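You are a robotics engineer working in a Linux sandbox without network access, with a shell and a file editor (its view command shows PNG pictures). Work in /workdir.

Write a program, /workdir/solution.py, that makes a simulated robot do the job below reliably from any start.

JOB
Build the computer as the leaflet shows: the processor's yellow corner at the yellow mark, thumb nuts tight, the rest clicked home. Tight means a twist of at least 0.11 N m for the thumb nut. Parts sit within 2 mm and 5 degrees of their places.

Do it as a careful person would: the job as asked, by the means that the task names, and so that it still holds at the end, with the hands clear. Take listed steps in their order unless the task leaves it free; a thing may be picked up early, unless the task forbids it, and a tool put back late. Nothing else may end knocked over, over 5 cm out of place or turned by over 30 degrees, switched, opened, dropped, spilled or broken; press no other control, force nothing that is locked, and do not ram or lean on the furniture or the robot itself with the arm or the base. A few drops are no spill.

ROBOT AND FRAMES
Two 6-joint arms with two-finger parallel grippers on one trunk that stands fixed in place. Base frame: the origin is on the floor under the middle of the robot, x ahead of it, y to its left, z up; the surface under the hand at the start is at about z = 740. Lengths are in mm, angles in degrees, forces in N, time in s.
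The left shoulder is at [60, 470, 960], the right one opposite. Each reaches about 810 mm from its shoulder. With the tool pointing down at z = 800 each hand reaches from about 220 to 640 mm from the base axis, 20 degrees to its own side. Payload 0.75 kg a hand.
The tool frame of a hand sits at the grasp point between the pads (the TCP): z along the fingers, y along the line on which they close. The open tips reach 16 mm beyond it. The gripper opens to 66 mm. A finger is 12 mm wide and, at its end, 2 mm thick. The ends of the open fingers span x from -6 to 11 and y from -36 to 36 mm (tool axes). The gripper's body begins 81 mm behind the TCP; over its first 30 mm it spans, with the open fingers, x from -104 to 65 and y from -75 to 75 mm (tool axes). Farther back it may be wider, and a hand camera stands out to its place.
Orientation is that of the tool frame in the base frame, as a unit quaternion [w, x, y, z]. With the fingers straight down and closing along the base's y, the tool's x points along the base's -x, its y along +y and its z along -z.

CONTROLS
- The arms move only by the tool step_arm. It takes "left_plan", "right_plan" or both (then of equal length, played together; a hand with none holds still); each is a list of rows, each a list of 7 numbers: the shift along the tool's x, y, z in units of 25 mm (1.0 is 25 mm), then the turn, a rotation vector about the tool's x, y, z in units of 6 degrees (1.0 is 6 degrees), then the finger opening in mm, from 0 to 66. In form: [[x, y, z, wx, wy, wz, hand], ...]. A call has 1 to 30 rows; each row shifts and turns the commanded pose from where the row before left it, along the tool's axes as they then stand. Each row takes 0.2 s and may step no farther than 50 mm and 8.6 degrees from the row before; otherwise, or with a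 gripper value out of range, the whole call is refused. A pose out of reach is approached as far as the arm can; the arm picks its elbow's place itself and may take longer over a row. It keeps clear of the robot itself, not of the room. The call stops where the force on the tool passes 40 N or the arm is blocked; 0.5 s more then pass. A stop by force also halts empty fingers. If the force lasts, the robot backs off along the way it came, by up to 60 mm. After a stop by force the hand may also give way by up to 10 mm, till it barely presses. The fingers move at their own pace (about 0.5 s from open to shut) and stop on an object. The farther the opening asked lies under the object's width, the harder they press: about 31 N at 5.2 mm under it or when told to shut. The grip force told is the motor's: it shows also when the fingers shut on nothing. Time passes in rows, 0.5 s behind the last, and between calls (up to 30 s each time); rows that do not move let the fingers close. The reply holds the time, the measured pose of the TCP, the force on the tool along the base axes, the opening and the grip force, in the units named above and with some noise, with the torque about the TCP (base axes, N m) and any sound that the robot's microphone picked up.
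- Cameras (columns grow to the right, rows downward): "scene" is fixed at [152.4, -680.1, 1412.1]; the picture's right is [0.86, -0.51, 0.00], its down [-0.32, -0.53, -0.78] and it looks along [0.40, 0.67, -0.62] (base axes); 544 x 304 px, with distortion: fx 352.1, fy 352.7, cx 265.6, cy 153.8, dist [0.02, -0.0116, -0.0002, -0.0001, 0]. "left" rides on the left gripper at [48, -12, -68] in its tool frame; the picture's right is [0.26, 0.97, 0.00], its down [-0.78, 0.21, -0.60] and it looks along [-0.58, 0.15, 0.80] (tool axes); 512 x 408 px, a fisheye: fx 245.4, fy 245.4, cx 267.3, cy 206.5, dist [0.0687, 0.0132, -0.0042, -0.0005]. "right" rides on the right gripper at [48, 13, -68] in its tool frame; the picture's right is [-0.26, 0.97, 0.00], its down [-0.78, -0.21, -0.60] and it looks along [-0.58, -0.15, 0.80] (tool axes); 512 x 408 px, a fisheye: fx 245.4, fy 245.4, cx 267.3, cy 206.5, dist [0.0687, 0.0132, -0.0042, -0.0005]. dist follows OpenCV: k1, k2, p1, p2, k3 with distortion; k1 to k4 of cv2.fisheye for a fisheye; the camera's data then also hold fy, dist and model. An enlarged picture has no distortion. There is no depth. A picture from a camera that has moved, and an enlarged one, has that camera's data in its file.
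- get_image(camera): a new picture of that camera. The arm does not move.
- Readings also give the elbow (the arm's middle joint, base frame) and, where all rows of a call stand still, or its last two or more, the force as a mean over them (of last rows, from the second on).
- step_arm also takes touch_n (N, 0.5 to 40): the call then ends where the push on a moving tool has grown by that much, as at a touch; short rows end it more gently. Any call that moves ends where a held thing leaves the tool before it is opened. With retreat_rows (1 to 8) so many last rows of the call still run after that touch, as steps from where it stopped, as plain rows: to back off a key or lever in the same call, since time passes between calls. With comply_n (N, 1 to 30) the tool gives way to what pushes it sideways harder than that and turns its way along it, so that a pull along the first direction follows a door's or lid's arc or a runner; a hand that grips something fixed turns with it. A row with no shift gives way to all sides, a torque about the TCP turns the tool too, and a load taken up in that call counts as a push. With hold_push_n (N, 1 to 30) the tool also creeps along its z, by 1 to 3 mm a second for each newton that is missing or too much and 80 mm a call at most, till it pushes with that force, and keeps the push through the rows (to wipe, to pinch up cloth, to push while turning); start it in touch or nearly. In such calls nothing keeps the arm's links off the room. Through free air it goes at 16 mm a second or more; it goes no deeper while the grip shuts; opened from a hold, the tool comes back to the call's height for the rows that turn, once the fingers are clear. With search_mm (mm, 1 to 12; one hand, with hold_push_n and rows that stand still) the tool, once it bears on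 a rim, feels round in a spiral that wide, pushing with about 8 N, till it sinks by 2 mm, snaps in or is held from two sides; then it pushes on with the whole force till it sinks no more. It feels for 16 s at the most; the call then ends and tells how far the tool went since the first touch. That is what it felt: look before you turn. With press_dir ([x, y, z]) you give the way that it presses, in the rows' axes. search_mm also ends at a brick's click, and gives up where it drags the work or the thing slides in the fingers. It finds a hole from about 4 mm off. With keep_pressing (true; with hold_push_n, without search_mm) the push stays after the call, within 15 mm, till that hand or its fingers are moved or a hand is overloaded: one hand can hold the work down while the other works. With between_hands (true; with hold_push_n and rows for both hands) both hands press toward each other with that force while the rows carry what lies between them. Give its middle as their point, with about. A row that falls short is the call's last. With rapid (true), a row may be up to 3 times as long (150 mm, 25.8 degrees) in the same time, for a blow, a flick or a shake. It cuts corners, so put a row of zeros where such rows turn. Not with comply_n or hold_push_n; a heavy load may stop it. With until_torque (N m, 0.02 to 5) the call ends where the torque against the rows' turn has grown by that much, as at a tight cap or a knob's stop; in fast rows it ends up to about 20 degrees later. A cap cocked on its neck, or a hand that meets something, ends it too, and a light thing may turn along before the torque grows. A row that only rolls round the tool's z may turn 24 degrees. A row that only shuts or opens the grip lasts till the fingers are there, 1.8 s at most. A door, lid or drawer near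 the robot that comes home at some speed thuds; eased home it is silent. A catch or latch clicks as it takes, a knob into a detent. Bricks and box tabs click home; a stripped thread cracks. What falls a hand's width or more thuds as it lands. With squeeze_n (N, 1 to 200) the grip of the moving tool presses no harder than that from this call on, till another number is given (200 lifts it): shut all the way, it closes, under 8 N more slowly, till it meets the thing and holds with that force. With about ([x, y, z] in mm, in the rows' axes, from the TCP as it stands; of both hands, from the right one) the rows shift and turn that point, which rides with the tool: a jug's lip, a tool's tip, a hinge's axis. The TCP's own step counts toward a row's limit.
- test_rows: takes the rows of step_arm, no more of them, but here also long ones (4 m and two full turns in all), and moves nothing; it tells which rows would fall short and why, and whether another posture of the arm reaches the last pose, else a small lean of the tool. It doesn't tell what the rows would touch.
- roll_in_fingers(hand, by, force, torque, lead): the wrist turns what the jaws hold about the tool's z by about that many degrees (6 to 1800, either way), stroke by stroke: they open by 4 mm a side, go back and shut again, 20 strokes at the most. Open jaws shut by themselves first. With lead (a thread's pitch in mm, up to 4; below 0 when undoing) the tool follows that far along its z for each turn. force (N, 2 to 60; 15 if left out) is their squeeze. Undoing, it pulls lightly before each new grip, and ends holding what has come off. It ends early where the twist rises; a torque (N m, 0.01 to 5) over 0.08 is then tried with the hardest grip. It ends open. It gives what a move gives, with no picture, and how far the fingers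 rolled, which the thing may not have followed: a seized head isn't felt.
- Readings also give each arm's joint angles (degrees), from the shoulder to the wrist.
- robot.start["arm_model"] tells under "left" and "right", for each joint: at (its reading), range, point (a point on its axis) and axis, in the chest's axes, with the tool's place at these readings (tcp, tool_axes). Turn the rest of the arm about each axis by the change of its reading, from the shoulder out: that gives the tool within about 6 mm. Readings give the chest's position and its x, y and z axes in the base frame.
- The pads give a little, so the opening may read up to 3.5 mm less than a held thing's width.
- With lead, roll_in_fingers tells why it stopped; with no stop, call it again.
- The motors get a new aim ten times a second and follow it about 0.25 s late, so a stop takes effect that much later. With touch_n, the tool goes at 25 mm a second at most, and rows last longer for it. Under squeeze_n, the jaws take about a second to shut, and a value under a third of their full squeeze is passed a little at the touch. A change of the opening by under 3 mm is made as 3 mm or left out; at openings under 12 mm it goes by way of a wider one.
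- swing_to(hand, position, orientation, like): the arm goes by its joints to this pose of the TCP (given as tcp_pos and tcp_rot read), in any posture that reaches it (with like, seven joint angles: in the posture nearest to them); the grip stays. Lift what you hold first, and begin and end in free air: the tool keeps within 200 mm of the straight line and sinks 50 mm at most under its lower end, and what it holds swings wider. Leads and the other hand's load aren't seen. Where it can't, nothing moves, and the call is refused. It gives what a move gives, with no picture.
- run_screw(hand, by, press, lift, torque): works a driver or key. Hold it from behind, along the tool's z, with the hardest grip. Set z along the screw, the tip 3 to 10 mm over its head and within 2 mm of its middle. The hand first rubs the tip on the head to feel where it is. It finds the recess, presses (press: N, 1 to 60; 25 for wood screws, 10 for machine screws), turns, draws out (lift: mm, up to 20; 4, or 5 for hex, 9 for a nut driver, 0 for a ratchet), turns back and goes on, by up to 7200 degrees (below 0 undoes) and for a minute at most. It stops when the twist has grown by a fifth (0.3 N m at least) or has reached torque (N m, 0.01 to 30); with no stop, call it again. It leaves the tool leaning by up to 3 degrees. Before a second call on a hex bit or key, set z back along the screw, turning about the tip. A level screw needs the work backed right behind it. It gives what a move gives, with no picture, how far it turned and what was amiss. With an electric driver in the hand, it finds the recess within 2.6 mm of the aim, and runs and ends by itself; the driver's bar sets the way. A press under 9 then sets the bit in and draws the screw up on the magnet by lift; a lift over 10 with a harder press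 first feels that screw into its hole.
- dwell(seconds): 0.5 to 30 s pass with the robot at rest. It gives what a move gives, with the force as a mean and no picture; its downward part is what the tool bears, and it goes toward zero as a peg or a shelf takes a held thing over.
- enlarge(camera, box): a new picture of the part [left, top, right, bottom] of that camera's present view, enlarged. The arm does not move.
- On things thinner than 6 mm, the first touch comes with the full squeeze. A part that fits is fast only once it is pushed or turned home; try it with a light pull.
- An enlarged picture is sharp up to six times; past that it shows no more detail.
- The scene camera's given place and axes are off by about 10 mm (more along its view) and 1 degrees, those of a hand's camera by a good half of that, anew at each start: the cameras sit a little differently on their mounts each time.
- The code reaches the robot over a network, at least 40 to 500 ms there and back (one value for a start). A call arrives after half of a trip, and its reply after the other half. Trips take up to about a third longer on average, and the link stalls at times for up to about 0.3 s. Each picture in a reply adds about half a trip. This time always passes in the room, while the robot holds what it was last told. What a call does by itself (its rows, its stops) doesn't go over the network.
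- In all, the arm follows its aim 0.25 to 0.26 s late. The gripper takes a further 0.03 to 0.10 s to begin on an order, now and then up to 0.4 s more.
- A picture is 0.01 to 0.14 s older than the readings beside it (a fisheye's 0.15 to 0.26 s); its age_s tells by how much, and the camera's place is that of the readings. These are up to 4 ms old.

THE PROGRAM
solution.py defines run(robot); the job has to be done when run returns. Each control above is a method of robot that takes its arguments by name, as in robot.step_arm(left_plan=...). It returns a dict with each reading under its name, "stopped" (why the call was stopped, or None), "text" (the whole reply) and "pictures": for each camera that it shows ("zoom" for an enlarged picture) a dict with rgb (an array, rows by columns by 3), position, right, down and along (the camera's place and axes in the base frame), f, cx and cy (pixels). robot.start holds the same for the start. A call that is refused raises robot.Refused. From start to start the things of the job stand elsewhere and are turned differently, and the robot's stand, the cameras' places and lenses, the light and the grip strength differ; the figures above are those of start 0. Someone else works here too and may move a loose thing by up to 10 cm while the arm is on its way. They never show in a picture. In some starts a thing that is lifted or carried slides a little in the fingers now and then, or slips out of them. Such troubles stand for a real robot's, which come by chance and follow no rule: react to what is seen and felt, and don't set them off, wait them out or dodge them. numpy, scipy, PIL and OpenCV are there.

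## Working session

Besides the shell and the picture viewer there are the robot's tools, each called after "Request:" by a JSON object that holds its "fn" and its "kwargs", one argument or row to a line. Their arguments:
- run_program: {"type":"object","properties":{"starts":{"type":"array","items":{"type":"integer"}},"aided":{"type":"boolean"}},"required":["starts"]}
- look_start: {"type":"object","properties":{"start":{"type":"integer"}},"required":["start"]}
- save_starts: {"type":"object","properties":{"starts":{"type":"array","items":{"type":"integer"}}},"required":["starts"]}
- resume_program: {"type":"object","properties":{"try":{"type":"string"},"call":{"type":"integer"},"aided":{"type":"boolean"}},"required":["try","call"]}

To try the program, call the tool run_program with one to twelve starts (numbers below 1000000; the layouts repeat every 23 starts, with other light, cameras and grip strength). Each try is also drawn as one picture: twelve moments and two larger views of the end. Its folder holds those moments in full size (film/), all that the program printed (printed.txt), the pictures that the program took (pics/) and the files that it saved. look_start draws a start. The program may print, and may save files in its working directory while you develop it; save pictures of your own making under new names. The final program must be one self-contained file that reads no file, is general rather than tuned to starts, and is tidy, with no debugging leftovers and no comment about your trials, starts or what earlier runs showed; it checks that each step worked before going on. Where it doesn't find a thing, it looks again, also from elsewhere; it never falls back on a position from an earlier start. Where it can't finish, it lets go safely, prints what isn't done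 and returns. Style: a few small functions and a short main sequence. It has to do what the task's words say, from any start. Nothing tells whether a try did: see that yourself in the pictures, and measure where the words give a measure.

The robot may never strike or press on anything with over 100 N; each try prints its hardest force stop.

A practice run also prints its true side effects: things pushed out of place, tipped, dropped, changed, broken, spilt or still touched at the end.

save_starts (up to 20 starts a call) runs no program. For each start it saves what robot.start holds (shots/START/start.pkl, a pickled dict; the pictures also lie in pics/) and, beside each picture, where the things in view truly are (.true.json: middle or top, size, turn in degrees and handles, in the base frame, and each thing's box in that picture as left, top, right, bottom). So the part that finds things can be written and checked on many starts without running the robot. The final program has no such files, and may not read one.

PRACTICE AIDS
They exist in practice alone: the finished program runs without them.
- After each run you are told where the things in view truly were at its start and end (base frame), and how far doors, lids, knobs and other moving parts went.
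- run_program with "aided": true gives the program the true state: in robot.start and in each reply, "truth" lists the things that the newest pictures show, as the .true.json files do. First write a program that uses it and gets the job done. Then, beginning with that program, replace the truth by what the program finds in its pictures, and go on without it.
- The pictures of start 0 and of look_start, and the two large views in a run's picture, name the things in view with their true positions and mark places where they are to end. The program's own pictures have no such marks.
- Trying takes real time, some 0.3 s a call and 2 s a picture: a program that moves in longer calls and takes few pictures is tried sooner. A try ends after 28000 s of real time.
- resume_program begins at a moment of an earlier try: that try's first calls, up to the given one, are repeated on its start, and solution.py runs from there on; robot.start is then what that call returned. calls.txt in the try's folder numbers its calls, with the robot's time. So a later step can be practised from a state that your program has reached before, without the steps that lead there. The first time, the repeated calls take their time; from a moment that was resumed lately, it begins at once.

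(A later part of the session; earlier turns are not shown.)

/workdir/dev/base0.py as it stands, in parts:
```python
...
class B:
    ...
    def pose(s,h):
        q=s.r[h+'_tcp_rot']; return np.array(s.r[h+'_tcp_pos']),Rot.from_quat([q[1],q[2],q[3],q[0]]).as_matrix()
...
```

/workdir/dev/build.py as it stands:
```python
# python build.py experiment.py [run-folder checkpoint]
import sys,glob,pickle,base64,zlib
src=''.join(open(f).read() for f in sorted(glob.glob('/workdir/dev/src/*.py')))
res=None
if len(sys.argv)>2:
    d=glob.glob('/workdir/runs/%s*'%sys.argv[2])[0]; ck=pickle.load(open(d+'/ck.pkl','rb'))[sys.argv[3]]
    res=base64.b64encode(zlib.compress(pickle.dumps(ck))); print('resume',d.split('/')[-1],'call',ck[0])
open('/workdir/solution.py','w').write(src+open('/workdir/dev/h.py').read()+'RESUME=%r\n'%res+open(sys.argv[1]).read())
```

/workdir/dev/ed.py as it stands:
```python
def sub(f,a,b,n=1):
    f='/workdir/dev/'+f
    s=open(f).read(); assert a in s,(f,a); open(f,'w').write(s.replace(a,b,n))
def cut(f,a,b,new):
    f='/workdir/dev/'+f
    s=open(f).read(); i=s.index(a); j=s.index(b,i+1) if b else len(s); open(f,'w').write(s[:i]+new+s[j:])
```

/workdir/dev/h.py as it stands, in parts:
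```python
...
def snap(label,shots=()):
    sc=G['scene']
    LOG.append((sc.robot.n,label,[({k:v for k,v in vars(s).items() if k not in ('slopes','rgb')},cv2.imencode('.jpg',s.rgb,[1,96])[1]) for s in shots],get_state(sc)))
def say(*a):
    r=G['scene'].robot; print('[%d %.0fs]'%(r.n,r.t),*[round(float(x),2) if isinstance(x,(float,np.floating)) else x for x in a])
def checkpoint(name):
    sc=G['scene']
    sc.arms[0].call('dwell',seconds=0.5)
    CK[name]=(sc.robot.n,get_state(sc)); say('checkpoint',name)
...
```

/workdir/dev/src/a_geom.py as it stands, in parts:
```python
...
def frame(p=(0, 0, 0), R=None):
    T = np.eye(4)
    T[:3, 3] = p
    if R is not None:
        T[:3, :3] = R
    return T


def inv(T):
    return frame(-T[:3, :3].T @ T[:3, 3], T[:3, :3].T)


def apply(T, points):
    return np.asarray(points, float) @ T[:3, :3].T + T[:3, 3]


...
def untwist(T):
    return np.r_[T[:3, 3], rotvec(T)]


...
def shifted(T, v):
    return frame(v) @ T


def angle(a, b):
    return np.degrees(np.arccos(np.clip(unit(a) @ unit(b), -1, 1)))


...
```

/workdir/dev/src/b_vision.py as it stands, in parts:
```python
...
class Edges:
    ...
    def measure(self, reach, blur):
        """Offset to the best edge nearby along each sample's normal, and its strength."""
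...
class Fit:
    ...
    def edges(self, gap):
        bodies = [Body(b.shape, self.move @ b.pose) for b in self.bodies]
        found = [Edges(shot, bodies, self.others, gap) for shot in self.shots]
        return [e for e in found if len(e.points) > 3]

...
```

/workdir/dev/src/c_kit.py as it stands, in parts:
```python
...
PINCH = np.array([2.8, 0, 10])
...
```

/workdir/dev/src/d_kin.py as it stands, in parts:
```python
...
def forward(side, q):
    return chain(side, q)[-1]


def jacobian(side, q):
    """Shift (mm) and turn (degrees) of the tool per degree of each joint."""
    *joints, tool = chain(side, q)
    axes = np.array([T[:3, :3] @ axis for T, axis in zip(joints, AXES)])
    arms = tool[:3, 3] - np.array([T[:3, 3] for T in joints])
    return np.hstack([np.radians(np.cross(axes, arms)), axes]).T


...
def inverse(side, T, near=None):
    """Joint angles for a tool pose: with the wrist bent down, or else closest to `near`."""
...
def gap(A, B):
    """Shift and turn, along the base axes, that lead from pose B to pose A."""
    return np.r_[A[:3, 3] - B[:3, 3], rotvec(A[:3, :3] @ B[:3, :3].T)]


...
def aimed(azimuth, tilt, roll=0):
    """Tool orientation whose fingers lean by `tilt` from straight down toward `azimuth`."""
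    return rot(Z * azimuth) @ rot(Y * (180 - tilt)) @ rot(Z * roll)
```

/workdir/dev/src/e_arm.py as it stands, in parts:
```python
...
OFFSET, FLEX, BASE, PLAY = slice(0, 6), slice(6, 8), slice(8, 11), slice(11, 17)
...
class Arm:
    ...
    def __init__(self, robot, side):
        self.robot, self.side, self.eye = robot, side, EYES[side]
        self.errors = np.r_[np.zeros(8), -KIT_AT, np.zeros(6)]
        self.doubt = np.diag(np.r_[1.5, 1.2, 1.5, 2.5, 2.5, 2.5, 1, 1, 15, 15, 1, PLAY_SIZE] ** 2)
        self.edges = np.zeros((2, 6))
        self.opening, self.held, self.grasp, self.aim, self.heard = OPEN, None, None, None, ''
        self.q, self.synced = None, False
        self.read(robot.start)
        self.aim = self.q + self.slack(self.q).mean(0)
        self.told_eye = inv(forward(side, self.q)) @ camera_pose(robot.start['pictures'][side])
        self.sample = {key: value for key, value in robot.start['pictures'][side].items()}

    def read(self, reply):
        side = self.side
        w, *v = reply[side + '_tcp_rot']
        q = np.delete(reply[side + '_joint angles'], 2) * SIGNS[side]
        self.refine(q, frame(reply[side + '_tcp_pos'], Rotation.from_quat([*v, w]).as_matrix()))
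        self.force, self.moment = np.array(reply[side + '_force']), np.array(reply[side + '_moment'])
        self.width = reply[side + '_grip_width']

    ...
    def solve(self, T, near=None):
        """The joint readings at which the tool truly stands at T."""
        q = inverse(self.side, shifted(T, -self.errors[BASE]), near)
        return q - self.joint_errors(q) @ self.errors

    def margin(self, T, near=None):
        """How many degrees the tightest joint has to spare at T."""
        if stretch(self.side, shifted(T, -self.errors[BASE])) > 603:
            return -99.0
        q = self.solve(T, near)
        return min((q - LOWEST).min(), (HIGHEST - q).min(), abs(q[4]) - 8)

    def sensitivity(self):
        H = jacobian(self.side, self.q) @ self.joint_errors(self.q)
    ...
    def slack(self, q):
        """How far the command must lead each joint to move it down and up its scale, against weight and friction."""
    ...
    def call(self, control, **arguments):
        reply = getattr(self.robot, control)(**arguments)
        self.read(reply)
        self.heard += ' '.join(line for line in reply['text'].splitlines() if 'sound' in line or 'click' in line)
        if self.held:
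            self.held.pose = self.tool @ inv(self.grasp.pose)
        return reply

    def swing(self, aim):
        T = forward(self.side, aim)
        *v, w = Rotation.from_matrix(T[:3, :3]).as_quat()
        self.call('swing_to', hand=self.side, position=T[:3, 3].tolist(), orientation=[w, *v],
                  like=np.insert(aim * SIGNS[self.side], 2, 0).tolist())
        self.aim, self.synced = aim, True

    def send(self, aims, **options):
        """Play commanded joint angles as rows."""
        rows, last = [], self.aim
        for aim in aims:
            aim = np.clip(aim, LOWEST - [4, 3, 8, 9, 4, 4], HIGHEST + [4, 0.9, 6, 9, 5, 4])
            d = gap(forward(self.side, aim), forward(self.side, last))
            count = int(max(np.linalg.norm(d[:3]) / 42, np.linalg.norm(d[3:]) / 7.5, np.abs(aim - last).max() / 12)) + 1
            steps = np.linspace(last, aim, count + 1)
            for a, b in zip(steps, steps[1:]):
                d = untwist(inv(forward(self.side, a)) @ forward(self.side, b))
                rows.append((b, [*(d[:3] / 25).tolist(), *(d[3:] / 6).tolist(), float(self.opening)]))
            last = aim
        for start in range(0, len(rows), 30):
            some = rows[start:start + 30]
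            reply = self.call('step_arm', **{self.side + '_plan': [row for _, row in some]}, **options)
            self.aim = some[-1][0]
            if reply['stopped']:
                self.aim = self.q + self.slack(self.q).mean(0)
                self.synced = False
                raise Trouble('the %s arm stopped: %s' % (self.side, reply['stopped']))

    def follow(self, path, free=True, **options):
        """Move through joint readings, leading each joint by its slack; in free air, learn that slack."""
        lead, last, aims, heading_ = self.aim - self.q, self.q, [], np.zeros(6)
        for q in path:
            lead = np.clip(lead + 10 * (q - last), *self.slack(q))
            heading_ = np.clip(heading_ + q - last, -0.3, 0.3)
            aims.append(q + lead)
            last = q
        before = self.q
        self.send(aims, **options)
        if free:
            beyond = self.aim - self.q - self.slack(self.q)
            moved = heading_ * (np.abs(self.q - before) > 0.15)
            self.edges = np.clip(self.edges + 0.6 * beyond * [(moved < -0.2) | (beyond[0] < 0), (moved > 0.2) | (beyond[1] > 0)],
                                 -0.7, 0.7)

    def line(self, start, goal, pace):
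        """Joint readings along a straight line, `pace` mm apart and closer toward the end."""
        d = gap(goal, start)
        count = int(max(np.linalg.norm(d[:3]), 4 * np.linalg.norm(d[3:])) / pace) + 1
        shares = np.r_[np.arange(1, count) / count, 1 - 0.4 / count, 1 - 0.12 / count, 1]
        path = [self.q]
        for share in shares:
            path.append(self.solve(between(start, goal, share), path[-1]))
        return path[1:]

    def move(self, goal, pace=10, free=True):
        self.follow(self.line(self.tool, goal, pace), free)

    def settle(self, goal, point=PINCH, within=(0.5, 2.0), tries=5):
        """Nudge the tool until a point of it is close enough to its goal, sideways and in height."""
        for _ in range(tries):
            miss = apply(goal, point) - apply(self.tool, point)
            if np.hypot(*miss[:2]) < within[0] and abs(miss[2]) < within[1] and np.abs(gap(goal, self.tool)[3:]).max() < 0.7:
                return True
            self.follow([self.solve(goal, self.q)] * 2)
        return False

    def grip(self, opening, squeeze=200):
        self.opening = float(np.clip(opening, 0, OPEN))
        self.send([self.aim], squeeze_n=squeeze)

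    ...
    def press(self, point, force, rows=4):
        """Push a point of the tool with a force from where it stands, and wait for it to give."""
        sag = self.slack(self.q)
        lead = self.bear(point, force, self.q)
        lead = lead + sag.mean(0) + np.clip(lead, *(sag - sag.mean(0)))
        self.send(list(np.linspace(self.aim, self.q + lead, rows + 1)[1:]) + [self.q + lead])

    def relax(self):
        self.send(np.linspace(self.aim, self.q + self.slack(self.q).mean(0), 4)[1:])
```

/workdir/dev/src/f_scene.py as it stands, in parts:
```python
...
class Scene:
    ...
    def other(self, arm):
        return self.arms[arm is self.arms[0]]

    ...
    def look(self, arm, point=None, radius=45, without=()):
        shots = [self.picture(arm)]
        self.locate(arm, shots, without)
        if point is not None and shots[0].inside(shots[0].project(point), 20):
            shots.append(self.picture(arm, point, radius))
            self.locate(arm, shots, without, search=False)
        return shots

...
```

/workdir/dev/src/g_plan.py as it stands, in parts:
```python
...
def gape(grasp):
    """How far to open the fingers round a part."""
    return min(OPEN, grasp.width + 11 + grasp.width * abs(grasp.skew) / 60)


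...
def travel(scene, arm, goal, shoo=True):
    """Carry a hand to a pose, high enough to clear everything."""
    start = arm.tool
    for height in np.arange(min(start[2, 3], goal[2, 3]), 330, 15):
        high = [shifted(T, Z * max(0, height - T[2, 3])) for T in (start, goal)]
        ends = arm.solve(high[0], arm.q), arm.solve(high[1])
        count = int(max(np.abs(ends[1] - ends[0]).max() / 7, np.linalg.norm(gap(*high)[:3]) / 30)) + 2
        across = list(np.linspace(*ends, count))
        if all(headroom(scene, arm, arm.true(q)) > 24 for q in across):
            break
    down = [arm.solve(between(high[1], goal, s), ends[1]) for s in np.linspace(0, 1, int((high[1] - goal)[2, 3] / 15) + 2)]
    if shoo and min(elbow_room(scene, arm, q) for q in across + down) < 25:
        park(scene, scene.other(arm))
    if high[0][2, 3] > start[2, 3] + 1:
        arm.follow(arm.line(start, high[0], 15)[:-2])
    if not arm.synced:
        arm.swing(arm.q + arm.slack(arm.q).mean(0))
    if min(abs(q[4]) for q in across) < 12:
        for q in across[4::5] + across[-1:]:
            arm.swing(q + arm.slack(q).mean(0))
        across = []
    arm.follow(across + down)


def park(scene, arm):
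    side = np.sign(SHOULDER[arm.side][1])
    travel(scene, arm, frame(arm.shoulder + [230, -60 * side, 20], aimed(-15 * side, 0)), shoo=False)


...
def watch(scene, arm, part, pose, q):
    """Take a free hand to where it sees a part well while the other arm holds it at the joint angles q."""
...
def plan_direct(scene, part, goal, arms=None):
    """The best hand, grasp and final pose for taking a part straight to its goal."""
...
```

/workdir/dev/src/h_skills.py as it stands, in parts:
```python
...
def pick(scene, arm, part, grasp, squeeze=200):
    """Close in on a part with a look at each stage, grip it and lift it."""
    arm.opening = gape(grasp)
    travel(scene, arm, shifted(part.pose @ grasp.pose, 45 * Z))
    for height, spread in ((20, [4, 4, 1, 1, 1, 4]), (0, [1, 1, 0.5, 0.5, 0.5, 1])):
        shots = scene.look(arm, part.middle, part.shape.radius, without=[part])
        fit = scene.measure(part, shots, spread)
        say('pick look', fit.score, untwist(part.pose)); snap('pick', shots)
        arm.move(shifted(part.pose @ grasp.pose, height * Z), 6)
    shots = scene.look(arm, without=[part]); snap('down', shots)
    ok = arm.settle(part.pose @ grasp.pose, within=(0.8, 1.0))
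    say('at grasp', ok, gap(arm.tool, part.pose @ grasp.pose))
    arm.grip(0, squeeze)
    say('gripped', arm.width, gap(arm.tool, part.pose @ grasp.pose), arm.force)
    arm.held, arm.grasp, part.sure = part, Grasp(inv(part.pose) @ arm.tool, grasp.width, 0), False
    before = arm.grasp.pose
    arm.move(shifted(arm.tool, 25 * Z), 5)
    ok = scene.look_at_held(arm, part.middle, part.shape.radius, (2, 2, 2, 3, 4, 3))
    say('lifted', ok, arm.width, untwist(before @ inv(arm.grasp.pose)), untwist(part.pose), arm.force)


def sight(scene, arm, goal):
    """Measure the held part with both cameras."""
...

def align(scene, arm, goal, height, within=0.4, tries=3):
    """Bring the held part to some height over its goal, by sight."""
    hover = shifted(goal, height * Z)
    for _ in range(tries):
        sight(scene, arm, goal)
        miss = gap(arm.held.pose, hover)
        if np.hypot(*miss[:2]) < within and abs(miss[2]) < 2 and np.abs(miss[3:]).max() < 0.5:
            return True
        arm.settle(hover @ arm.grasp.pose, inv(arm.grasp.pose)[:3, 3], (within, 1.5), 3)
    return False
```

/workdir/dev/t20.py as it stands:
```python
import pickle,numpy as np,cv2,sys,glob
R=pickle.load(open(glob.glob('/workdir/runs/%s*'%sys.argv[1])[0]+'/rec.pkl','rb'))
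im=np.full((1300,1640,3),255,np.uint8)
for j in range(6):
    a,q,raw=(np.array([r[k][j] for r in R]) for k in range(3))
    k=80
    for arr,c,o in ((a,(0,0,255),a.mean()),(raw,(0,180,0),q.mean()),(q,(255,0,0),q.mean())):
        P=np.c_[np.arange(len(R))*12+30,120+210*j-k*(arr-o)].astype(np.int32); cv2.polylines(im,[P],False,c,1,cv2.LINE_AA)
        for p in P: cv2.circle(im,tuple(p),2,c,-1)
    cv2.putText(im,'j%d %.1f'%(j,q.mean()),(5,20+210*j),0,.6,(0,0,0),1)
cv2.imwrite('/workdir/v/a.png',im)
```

Request:
{"fn": "resume_program", "kwargs": {
  "try": "015_start29",
  "call": 19
}}

```text
start 29: the program ran to its end; ended at 228 s after 136 calls; force stops 0; side effects: none; picture: runs/018_start29/film.png
truly, at the start (base frame, mm): green motherboard middle [550.0, 270.0, 775.0], turned -90.0 degrees; processor middle [385.0, 190.0, 760.0], turned -90.0 degrees; copper cooler middle [385.0, 310.0, 766.0], turned -90.0 degrees; thumb nut middle [380.0, 115.0, 769.0], turned -90.0 degrees; thumb nut middle [380.0, 63.0, 769.0], turned -90.0 degrees; thumb nut middle [380.0, 11.0, 769.0], turned -90.0 degrees; thumb nut middle [318.0, -50.0, 753.0], turned -169.0 degrees; cooler fan middle [380.0, -110.0, 755.0], turned -90.0 degrees; purple heat sink middle [365.0, -205.0, 755.0], turned -90.0 degrees; memory stick middle [590.0, -215.0, 768.0], turned -90.0 degrees; memory stick middle [590.0, -260.0, 768.0], turned -90.0 degrees; graphics card middle [480.0, -337.0, 787.0], turned -90.0 degrees; sound card middle [415.0, -341.0, 780.0], turned -90.0 degrees; teal drive middle [610.0, -320.0, 798.0], turned -90.0 degrees; teal drive middle [610.0, -380.0, 798.0], turned -90.0 degrees; green power button middle [360.0, -310.0, 761.0],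 turned -90.0 degrees
truly, at the end (base frame, mm): green motherboard middle [550.0, 270.0, 775.0], turned -90.0 degrees; processor middle [385.0, 190.0, 760.0], turned -90.0 degrees; copper cooler middle [385.0, 310.0, 766.0], turned -90.0 degrees; thumb nut middle [380.0, 115.0, 769.0], turned -90.0 degrees; thumb nut middle [380.0, 63.0, 769.0], turned -90.0 degrees; thumb nut middle [380.0, 11.0, 769.0], turned -90.0 degrees; thumb nut middle [318.0, -50.0, 753.0], turned -169.0 degrees; cooler fan middle [380.0, -110.0, 755.0], turned -90.0 degrees; purple heat sink middle [365.0, -205.0, 755.0], turned -90.0 degrees; memory stick middle [590.0, -215.0, 768.0], turned -90.0 degrees; memory stick middle [590.0, -260.0, 768.0], turned -90.0 degrees; graphics card middle [480.0, -337.0, 787.0], turned -90.0 degrees; sound card middle [415.0, -341.0, 780.0], turned -90.0 degrees; teal drive middle [610.0, -320.0, 798.0], turned -90.0 degrees; teal drive middle [610.0, -380.0, 798.0], turned -90.0 degrees; green power button middle [360.0, -310.0, 761.0], turned -90.0 degrees
[155 228s] end
```

```bash
cd /workdir/dev; python t20.py 018
```

```text
(no output)
```

View /workdir/v/a.png

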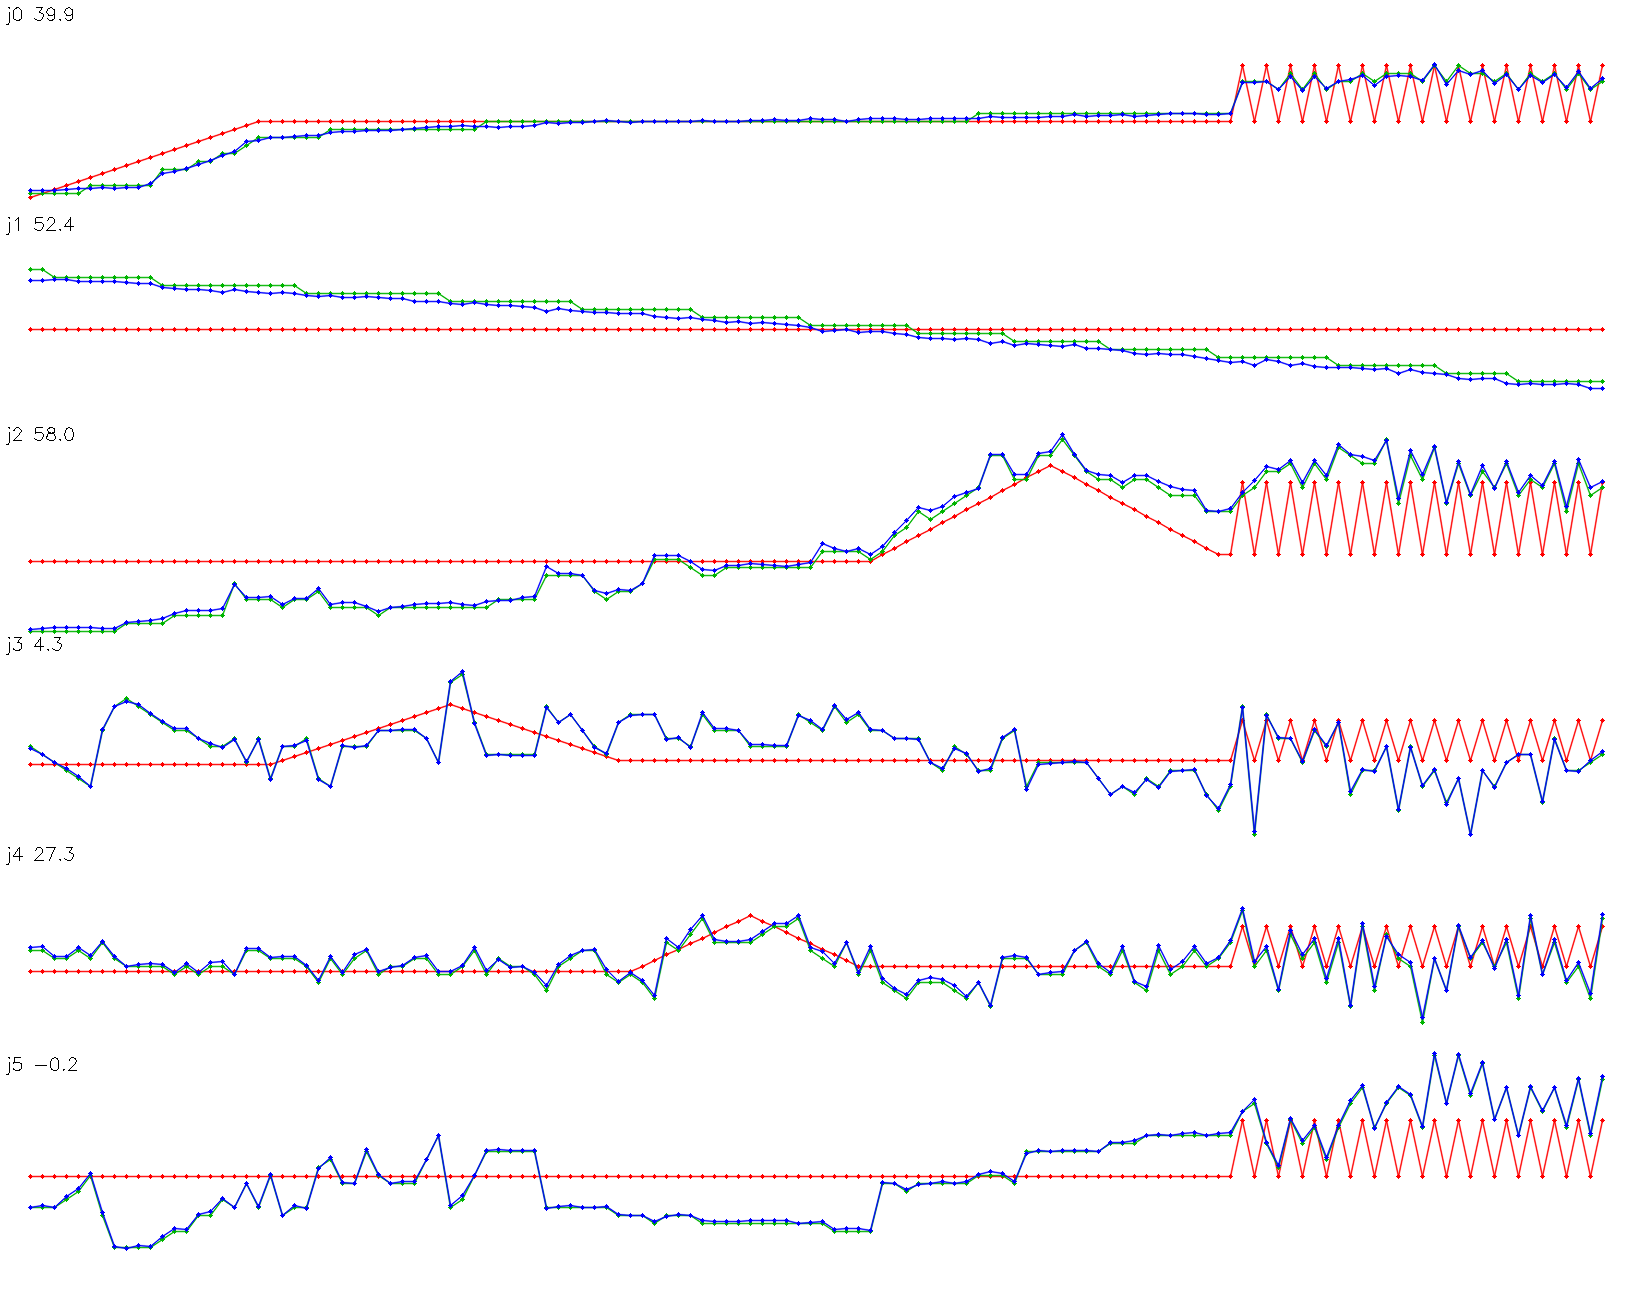

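```bash
cd /workdir/dev; cat > x2.py <<'E'
def experiment(scene):
    rec=[]
    arm=scene.arms[1]; park(scene,scene.arms[0])
    T0=frame((87,0,90),aimed(40,42)); travel(scene,arm,T0); arm.settle(T0); arm.relax(); a0=arm.aim.copy(); E=np.eye(6)
    def note(a): rec.append((a.copy(),arm.q.copy(),np.delete(scene.robot.last['right_joint angles'],2)))
    def go(a): arm.swing(a); note(a)
    go(a0)
    for i in range(30): go(a0+E[3]*.05*(15-abs(i-15)))
    for i in range(20): go(a0+E[4]*.07*(10-abs(i-10)))
    for i in range(20): go(a0+E[2]*.1*(10-abs(i-10)))
    for i in range(17): go(a0+np.array([.7,0,.9,.5,.5,.7])*(i%2))
    for i in range(20): arm.call('step_arm',right_plan=[[0,0,.16*(-1)**i,0,0,0,66]]); note(a0)
    for i in range(10): arm.send([a0-E[1]*3,a0]); note(a0)
    for i in range(3): go(a0)
    pickle.dump(rec,open('rec.pkl','wb'))
E
python build.py x2.py 015 surveyed
```

```text
resume 015_start29 call 19
```

Request:
{"fn": "resume_program", "kwargs": {
  "try": "015_start29",
  "call": 19
}}

```text
start 29: the program ran to its end; ended at 176 s after 125 calls; force stops 0; side effects: none; picture: runs/019_start29/film.png
truly, at the start (base frame, mm): green motherboard middle [550.0, 270.0, 775.0], turned -90.0 degrees; processor middle [385.0, 190.0, 760.0], turned -90.0 degrees; copper cooler middle [385.0, 310.0, 766.0], turned -90.0 degrees; thumb nut middle [380.0, 115.0, 769.0], turned -90.0 degrees; thumb nut middle [380.0, 63.0, 769.0], turned -90.0 degrees; thumb nut middle [380.0, 11.0, 769.0], turned -90.0 degrees; thumb nut middle [318.0, -50.0, 753.0], turned -169.0 degrees; cooler fan middle [380.0, -110.0, 755.0], turned -90.0 degrees; purple heat sink middle [365.0, -205.0, 755.0], turned -90.0 degrees; memory stick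 middle [590.0, -215.0, 768.0], turned -90.0 degrees; memory stick middle [590.0, -260.0, 768.0], turned -90.0 degrees; graphics card middle [480.0, -337.0, 787.0], turned -90.0 degrees; sound card middle [415.0, -341.0, 780.0], turned -90.0 degrees; teal drive middle [610.0, -320.0, 798.0], turned -90.0 degrees; teal drive middle [610.0, -380.0, 798.0], turned -90.0 degrees; green power button middle [360.0, -310.0, 761.0], turned -90.0 degrees
truly, at the end (base frame, mm): green motherboard middle [550.0, 270.0, 775.0], turned -90.0 degrees; processor middle [385.0, 190.0, 760.0], turned -90.0 degrees; copper cooler middle [385.0, 310.0, 766.0], turned -90.0 degrees; thumb nut middle [380.0, 115.0, 769.0], turned -90.0 degrees; thumb nut middle [380.0, 63.0, 769.0], turned -90.0 degrees; thumb nut middle [380.0, 11.0, 769.0], turned -90.0 degrees; thumb nut middle [318.0, -50.0, 753.0], turned -169.0 degrees; cooler fan middle [380.0, -110.0, 755.0], turned -90.0 degrees; purple heat sink middle [365.0, -205.0, 755.0], turned -90.0 degrees; memory stick middle [590.0, -215.0, 768.0], turned -90.0 degrees; memory stick middle [590.0, -260.0, 768.0], turned -90.0 degrees; graphics card middle [480.0, -337.0, 787.0], turned -90.0 degrees; sound card middle [415.0, -341.0, 780.0], turned -90.0 degrees; teal drive middle [610.0, -320.0, 798.0], turned -90.0 degrees; teal drive middle [610.0, -380.0, 798.0], turned -90.0 degrees; green power button middle [360.0, -310.0, 761.0], turned -90.0 degrees
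[144 175s] end
```

```bash
cd /workdir/dev; python t20.py 019
```

```text
(no output)
```

View /workdir/v/a.png

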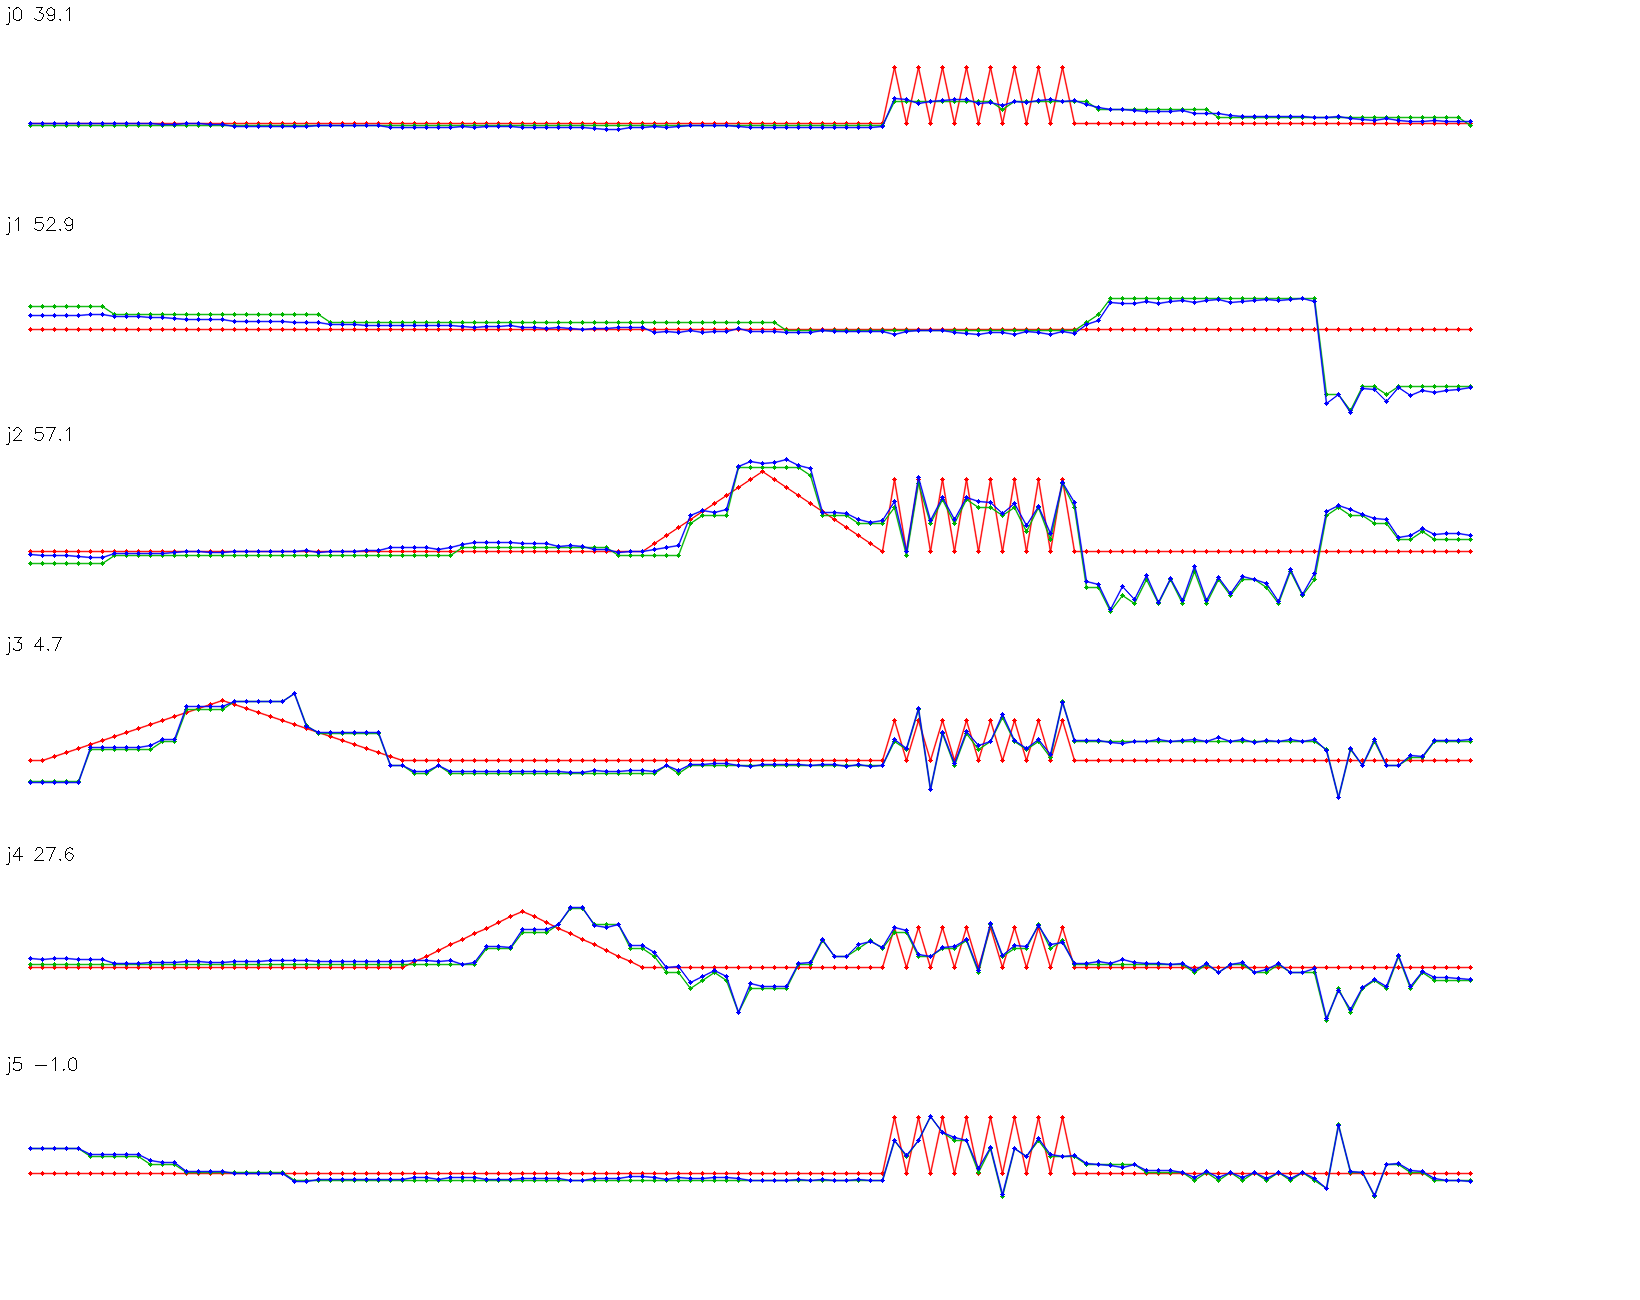

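```bash
cd /workdir/dev; python - <<'E'
exec(open('/workdir/dev/ed.py').read())
sub('src/e_arm.py',"rows.append((b, [*(d[:3] / 25).tolist(), *(d[3:] / 6).tolist(), float(self.opening)]))","rows.append((b, [*(d / [25, 25, 25, 6, 6, 6]).round(6).tolist(), float(self.opening)]))")
cut('src/e_arm.py','        if free:\n','    def line','''        if free:
            self.learn_slack(heading_ * (np.abs(self.q - before) > 0.15))

    def learn_slack(self, moved):
        beyond = self.aim - self.q - self.slack(self.q)
        at_edge = [(moved < -0.1) | (beyond[0] < 0), (moved > 0.1) | (beyond[1] > 0)]
        self.edges = np.clip(self.edges + 0.35 * beyond * at_edge, -0.8, 0.8)
        self.edges[:, 3:] = self.edges[:, 3:].mean(0)

''')
sub('src/e_arm.py','''    def settle(''','''    def nudge(self, goal, point, free=True):
        """Bring a point of the tool to its goal by a pure shift of the command, which leaves the wrist calm."""
        tool, J = self.tool, jacobian(self.side, self.q)
        J[:3] += np.cross(np.radians(J[3:].T), tool[:3, :3] @ point).T
        miss = np.r_[apply(goal, point) - apply(tool, point), gap(goal, tool)[3:]]
        band, per_mm = self.slack(self.q), np.linalg.inv(jacobian(self.side, self.aim))[:, :3]
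        shift, before = np.zeros(3), self.q
        for size in (5, 2, 0.7, 0.25):
            shifts = shift + size * CLOUD
            lead = np.clip(self.aim - self.q, *band) + shifts @ per_mm.T
            left = miss - (lead - np.clip(lead, *band)) @ J.T
            shift = shifts[(((left / [0.3, 0.3, 1, 1, 1, 1]) ** 2).sum(1) + (shifts ** 2).sum(1) / 150).argmin()]
        self.send([inverse(self.side, shifted(forward(self.side, self.aim), shift), self.aim)])
        if free:
            self.learn_slack(self.q - before)

    def settle(''')
sub('src/e_arm.py','RADII = ','CLOUD = np.vstack([np.zeros(3), np.random.default_rng(0).normal(size=(2000, 3))])\nRADII = ')
E
cat > x2.py <<'E'
def experiment(scene):
    rng=np.random.default_rng(0); rec=[]
    arm=scene.arms[1]; park(scene,scene.arms[0])
    for p,az,tilt in (((-45,-50,90),40,0),((87,0,90),40,42),((-120,-150,90),40,10)):
        T0=frame(p,aimed(az,tilt)); travel(scene,arm,T0); arm.settle(T0)
        M=[]
        for i in range(8):
            T=shifted(T0,rng.normal(size=3)*[1.5,1.5,0]); m=[]
            arm.move(shifted(T,12*Z)); arm.move(T,4); m.append(gap(arm.tool,T))
            for k in range(9):
                if k>=4: T=shifted(T,-1.5*Z)
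                q0=arm.q.copy(); arm.nudge(T,np.zeros(3))
                m.append(gap(arm.tool,T)); rec.append((arm.aim.copy(),arm.q.copy(),arm.solve(T,arm.q)))
            M.append(m)
        M=np.array(M); print(p,'\nxy',np.sqrt((M[:,:,:2]**2).sum(2).mean(0)),'\nz',np.sqrt((M[:,:,2]**2).mean(0)),'\nrot',np.sqrt((M[:,:,3:]**2).sum(2).mean(0)),'\n',arm.edges)
    pickle.dump(rec,open('rec.pkl','wb'))
E
python build.py x2.py 015 surveyed
```

```text
resume 015_start29 call 19
```

Request:
{"fn": "resume_program", "kwargs": {
  "try": "015_start29",
  "call": 19
}}

```text
start 29: the program ran to its end; ended at 361 s after 276 calls; force stops 0; side effects: none; picture: runs/020_start29/film.png
truly, at the start (base frame, mm): green motherboard middle [550.0, 270.0, 775.0], turned -90.0 degrees; processor middle [385.0, 190.0, 760.0], turned -90.0 degrees; copper cooler middle [385.0, 310.0, 766.0], turned -90.0 degrees; thumb nut middle [380.0, 115.0, 769.0], turned -90.0 degrees; thumb nut middle [380.0, 63.0, 769.0], turned -90.0 degrees; thumb nut middle [380.0, 11.0, 769.0], turned -90.0 degrees; thumb nut middle [318.0, -50.0, 753.0], turned -169.0 degrees; cooler fan middle [380.0, -110.0, 755.0], turned -90.0 degrees; purple heat sink middle [365.0, -205.0, 755.0], turned -90.0 degrees; memory stick middle [590.0, -215.0, 768.0], turned -90.0 degrees; memory stick middle [590.0, -260.0, 768.0], turned -90.0 degrees; graphics card middle [480.0, -337.0, 787.0], turned -90.0 degrees; sound card middle [415.0, -341.0, 780.0], turned -90.0 degrees; teal drive middle [610.0, -320.0, 798.0], turned -90.0 degrees; teal drive middle [610.0, -380.0, 798.0], turned -90.0 degrees; green power button middle [360.0, -310.0, 761.0], turned -90.0 degrees
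truly, at the end (base frame, mm): green motherboard middle [550.0, 270.0, 775.0], turned -90.0 degrees; processor middle [385.0, 190.0, 760.0], turned -90.0 degrees; copper cooler middle [385.0, 310.0, 766.0], turned -90.0 degrees; thumb nut middle [380.0, 115.0, 769.0], turned -90.0 degrees; thumb nut middle [380.0, 63.0, 769.0], turned -90.0 degrees; thumb nut middle [380.0, 11.0, 769.0], turned -90.0 degrees; thumb nut middle [318.0, -50.0, 753.0], turned -169.0 degrees; cooler fan middle [380.0, -110.0, 755.0], turned -90.0 degrees; purple heat sink middle [365.0, -205.0, 755.0], turned -90.0 degrees; memory stick middle [590.0, -215.0, 768.0], turned -90.0 degrees; memory stick middle [590.0, -260.0, 768.0], turned -90.0 degrees; graphics card middle [480.0, -337.0, 787.0], turned -90.0 degrees; sound card middle [415.0, -341.0, 780.0], turned -90.0 degrees; teal drive middle [610.0, -320.0, 798.0], turned -90.0 degrees; teal drive middle [610.0, -380.0, 798.0], turned -90.0 degrees; green power button middle [360.0, -310.0, 761.0], turned -90.0 degrees
(-45, -50, 90) 
xy [0.94 0.9  0.84 0.77 0.68 0.88 0.94 0.9  0.76 0.68] 
z [1.45 1.15 0.71 0.69 0.32 1.19 1.34 0.8  0.89 0.66] 
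rot [0.29 0.57 0.7  0.63 0.63 0.59 0.63 0.6  0.58 0.53] 
 [[-0.12 -0.36  0.44 -0.02 -0.56  0.15]
 [ 0.12 -0.21  0.48 -0.02 -0.56  0.15]]
(87, 0, 90) 
xy [1.2  1.1  0.99 0.87 0.76 1.18 0.82 0.63 0.62 0.85] 
z [1.87 1.48 1.31 1.02 0.84 1.28 1.01 0.76 0.95 1.11] 
rot [0.37 0.6  0.66 0.64 0.67 0.56 0.58 0.59 0.44 0.49] 
 [[-0.03  0.2   0.13 -0.36 -0.09  0.29]
 [ 0.19  0.15  0.05 -0.36 -0.09  0.29]]
(-120, -150, 90) 
xy [0.69 0.56 0.64 0.91 0.62 1.17 0.58 0.49 0.53 0.58] 
z [0.61 0.91 0.75 0.84 0.63 0.87 0.4  0.72 0.83 0.35] 
rot [0.28 0.42 0.5  0.7  0.62 0.42 0.32 0.37 0.39 0.39] 
 [[ 0.    0.05  0.3   0.12 -0.25  0.14]
 [ 0.21  0.04  0.13  0.12 -0.25  0.14]]
[295 361s] end
```

```bash
cd /workdir/dev; python - <<'E'
exec(open('/workdir/dev/ed.py').read())
cut('src/e_arm.py','    def settle(','    def grip','''    def miss(self, goal, point):
        return apply(goal, point) - apply(self.tool, point)

    def settle(self, goal, point=PINCH, within=(0.6, 1.5, 0.9), tries=6):
        """Correct the tool until a point of it is close enough to its goal: sideways, in height and in angle."""
        for _ in range(tries):
            miss, askew = self.miss(goal, point), np.abs(gap(goal, self.tool)[3:]).max()
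            if askew > within[2] or miss[2] > within[1] or np.linalg.norm(miss) > 5:
                self.follow([self.solve(goal, self.q)] * 2)
            elif np.hypot(*miss[:2]) > within[0] or miss[2] < -within[1]:
                self.nudge(goal, point)
            else:
                return True
        return False

    def lower(self, goal, point):
        """Creep straight down to a pose, or until something bears the tool; tells the height that is left."""
        stuck = 0
        while stuck < 3 and self.miss(goal, point)[2] < -0.4:
            height = -self.miss(goal, point)[2]
            self.nudge(shifted(goal, max(height - 2.5, -0.8) * Z), point, free=False)
            stuck = stuck + 1 if height + self.miss(goal, point)[2] < 0.5 else 0
            say('  lower', -self.miss(goal, point), self.force)
        return -self.miss(goal, point)[2]

''')
sub('src/e_arm.py',"        self.aim, self.synced = aim, True","        self.aim, self.edges = aim, 0.6 * self.edges")
sub('src/e_arm.py',"                self.synced = False\n","")
sub('src/e_arm.py',"self.q, self.synced = None, False","self.q = None")
sub('src/g_plan.py',"    if not arm.synced:\n        arm.swing(","    arm.swing(")
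sub('src/e_arm.py','''        q = self.solve(T, near)
        return min(''','''        q = self.solve(T, near)
        if np.linalg.norm((apply(T, [-30, 0, -170]) - self.errors[BASE])[:2]) < 230:
            return -99.0
        return min(''')
sub('src/h_skills.py',"within=(0.8, 1.0))","within=(1.0, 1.2, 1.0))")
cut('src/h_skills.py','def align',None,'''def align(scene, arm, goal, height, tries=3):
    """Bring the held part to some height over its goal, by sight."""
    hover = shifted(goal, height * Z)
    askew = np.clip(40 / arm.held.shape.radius, 0.35, 1.2)
    for k in range(tries):
        sight(scene, arm, goal)
        miss = gap(arm.held.pose, hover)
        if np.hypot(*miss[:2]) < 0.6 and -1.5 < miss[2] < 2 and np.abs(miss[3:]).max() < askew:
            return True
        far = np.linalg.norm(miss[:3]) > 5
        if far:
            arm.move(shifted(hover, 1.5 * Z) @ arm.grasp.pose, 4)
        ok = arm.settle(hover @ arm.grasp.pose, inv(arm.grasp.pose)[:3, 3], (0.5, 1.5, askew))
        say(' settled', ok, gap(arm.held.pose, hover))
    return False
''')
E
cat > xc.py <<'E'
B=frame((45,40,18))
def tr(scene,name): print([(t['centre'],t['yaw'],t['tilt']) for t in scene.robot.truth if name in t['name']])
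def foot(arm): return inv(arm.grasp.pose)[:3,3]
def carry(scene,part,goal,height,arms=None):
    cost,arm,grasp,end=plan_direct(scene,part,goal,arms)
    say(part.kind.name,arm.side,cost,untwist(grasp.pose),angle(grasp.pose[:3,2],-Z),grasp.skew)
    pick(scene,arm,part,grasp)
    hover=shifted(end,(height+10)*Z)@arm.grasp.pose
    watch(scene,scene.other(arm),part,shifted(end,height*Z),arm.solve(hover))
    travel(scene,arm,hover)
    scene.end=end
    align(scene,arm,end,height,2)
    return arm,end
def insert(scene,arm,end,entry,force=7):
    for k in range(4):
        left=arm.lower(end@arm.grasp.pose,foot(arm))
        if left>1:
            arm.press(foot(arm),-force*Z); left=gap(arm.held.pose,end)[2]; say('pressed',gap(arm.held.pose,end),arm.force)
        if left<entry-2: return True
        sight(scene,arm,end)
        arm.relax(); arm.move(shifted(end,(entry+6)*Z)@arm.grasp.pose,4); align(scene,arm,end,entry+2.5,2)
    return False
def release(scene,arm):
    part=arm.held; arm.relax(); arm.held=None; arm.grip(gape(arm.grasp)); arm.move(shifted(arm.tool,30*Z),5)
    sh=scene.look(scene.other(arm),part.middle,part.shape.radius+10); f=scene.measure(part,sh,[1.5,1.5,2,1,1,1]); say('released',f.score,untwist(part.pose)); snap('rel',sh)
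E
sed -i "s#+open(sys.argv\[1\]).read())#+open('/workdir/dev/xc.py').read()+open(sys.argv[1]).read())#" build.py
cat > x1.py <<'E'
def experiment(scene):
    part=scene.parts[0]
    arm,end=carry(scene,part,B,13.5)
    assert insert(scene,arm,end,11)
    sight(scene,arm,end); release(scene,arm)
    part.pose=B; part.sure=part.fitted=True
    checkpoint('board')
    part=scene.parts[5]; scene.parts[6].seen=scene.parts[6].sure=False
    arm,end=carry(scene,part,B@frame((-90,-90,2)),11.5,[scene.arms[1]])
    checkpoint('nut over')
    arm.lower(end@arm.grasp.pose,foot(arm))
    sight(scene,arm,end)
    checkpoint('nut on')
E
python build.py x1.py 015 surveyed
```

```text
resume 015_start29 call 19
```

Request:
{"fn": "resume_program", "kwargs": {
  "try": "015_start29",
  "call": 19
}}

```text
start 29: the program ran to its end; ended at 197 s after 112 calls; force stops 0; side effects: pc nut2 is still touched; picture: runs/021_start29/film.png
truly, at the start (base frame, mm): green motherboard middle [550.0, 270.0, 775.0], turned -90.0 degrees; processor middle [385.0, 190.0, 760.0], turned -90.0 degrees; copper cooler middle [385.0, 310.0, 766.0], turned -90.0 degrees; thumb nut middle [380.0, 115.0, 769.0], turned -90.0 degrees; thumb nut middle [380.0, 63.0, 769.0], turned -90.0 degrees; thumb nut middle [380.0, 11.0, 769.0], turned -90.0 degrees; thumb nut middle [318.0, -50.0, 753.0], turned -169.0 degrees; cooler fan middle [380.0, -110.0, 755.0], turned -90.0 degrees; purple heat sink middle [365.0, -205.0, 755.0], turned -90.0 degrees; memory stick middle [590.0, -215.0, 768.0], turned -90.0 degrees; memory stick middle [590.0, -260.0, 768.0], turned -90.0 degrees; graphics card middle [480.0, -337.0, 787.0], turned -90.0 degrees; sound card middle [415.0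, -341.0, 780.0], turned -90.0 degrees; teal drive middle [610.0, -320.0, 798.0], turned -90.0 degrees; teal drive middle [610.0, -380.0, 798.0], turned -90.0 degrees; green power button middle [360.0, -310.0, 761.0], turned -90.0 degrees
truly, at the end (base frame, mm): green motherboard middle [544.0, 20.0, 781.0], turned -90.0 degrees; processor middle [385.0, 190.0, 760.0], turned -90.0 degrees; copper cooler middle [385.0, 310.0, 766.0], turned -90.0 degrees; thumb nut middle [380.0, 115.0, 769.0], turned -90.0 degrees; thumb nut middle [380.0, 63.0, 769.0], turned -90.0 degrees; thumb nut middle [455.0, -70.0, 794.0], turned -85.0 degrees; thumb nut middle [317.0, -48.0, 753.0], turned 137.0 degrees; cooler fan middle [380.0, -110.0, 755.0], turned -90.0 degrees; purple heat sink middle [365.0, -205.0, 755.0], turned -90.0 degrees; memory stick middle [590.0, -215.0, 768.0], turned -90.0 degrees; memory stick middle [590.0, -260.0, 768.0], turned -90.0 degrees; graphics card middle [480.0, -337.0, 787.0], turned -90.0 degrees; sound card middle [415.0, -341.0, 780.0], turned -90.0 degrees; teal drive middle [610.0, -320.0, 798.0], turned -90.0 degrees; teal drive middle [610.0, -380.0, 798.0], turned -90.0 degrees; green power button middle [360.0, -310.0, 761.0], turned -90.0 degrees
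ted True 23.5 [ 0.05  0.65 -0.51  0.11 -0.04  0.08] [ 49.78 291.08  34.33  -0.24   0.07   0.05] [ 1.7 -0.8 -4.1]
[45 84s] sight True True [-0.68 -3.32 24.75 -0.01 -0.26 -0.25] [-0.4  -3.63 24.7   0.12 -0.02 -0.2 ]
[46 89s]  settled True [0.2  0.07 1.13 0.11 0.21 0.08]
[50 89s] sight True True [ 0.32 -0.21 14.99 -0.   -0.04 -0.  ] [ 0.58 -0.21 15.23  0.08  0.25  0.1 ]
[56 99s]  settled False [-0.06  0.05  0.6   0.04 -0.21 -0.02]
[57 100s]   lower [ 1.12 -1.12 14.21] [ 3.4 -2.6 -4.1]
[58 100s]   lower [ 0.08 -0.34 12.34] [ 3.7 -3.9 -5.2]
[59 102s]   lower [-0.82 -0.17 11.19] [ 5.  -1.6 -2.4]
[60 102s]   lower [ 0.19 -0.58 10.21] [ 2.6 -0.5  1.1]
[61 103s]   lower [ 0.56 -0.79 10.01] [1.4 0.4 2.3]
[62 104s]   lower [ 0.54 -0.74 10.03] [ 3.6 -2.1  1.2]
[63 105s]   lower [ 0.71 -0.83  9.99] [ 2.2 -2.1  1.1]
[64 107s] pressed [-1.21  1.93  1.47 -0.35 -1.02 -0.25] [ 1.7 -1.5  1. ]
[68 107s] sight True True [-1.12  0.64  2.69 -0.69 -1.82 -0.17] [-0.28  0.84  2.77 -0.65 -1.61  0.  ]
[73 116s] released 0.6 [45.02 36.97 20.6   0.27  0.01  0.33]
[74 118s] checkpoint board
[74 118s] thumb nut right 0.03 [ -2.7   -0.72  45.5  178.46  23.49   0.  ] 0.0 0
[83 142s] pick look 0.45 [-120.57   31.86   -1.32    0.15   -0.43    0.71]
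[86 146s] pick look 0.63 [-120.59   31.69   -1.78    0.27   -0.53    0.69]
[88 149s] at grasp True [-0.11 -0.92  1.12 -0.18  0.16  0.03]
[89 151s] gripped 16.2 [-0.15 -0.44  0.78 -0.09  0.01 -0.03] [0.8 0.3 6.7]
[92 153s] lifted True 16.2 [1.6  0.26 3.58 0.46 1.06 2.94] [-120.21   30.41   23.68    0.6     0.77    3.55] [ 0.4  0.4 -1.3]
[103 166s] sight True True [ 1.85 -1.47 23.32 -0.52 -0.42  0.14] [ 0.99 -0.92 21.09 -0.14 -0.92 -4.42]
[107 174s]  settled True [-0.01  0.45  1.5   0.23  0.08 -0.25]
[111 174s] sight True True [ 0.75 -0.7  13.52 -0.63 -0.11 -0.45] [ 0.31 -0.44 12.87 -0.41  0.4  -3.66]
[117 183s]  settled False [ 1.59  1.5   2.45  0.71 -0.69  0.07]
[118 185s] checkpoint nut over
[119 186s]   lower [ 0.85  0.7  12.36] [1.2 2.1 0.3]
[120 187s]   lower [ 0.51  0.3  10.32] [ 1.8  1.4 -0.9]
[121 188s]   lower [-0.38 -0.52  7.53] [ 2.5  1.9 -0.2]
[122 189s]   lower [-0.09  0.71  6.12] [1.2 1.1 0.5]
[123 190s]   lower [0.31 0.89 4.67] [0.8 2.3 6.1]
[124 190s]   lower [0.36 0.93 4.72] [0.8 1.8 7.4]
[125 191s]   lower [0.49 1.05 4.65] [0.9 0.8 7.5]
[126 192s]   lower [0.57 1.12 4.69] [0.6 1.7 8.2]
[130 192s] sight True True [ 0.54 -0.02  5.49 -0.29  0.81 -0.31] [ 0.17  0.32  4.7  -0.03  0.72 -3.27]
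[131 197s] checkpoint nut on
[131 197s] end
```

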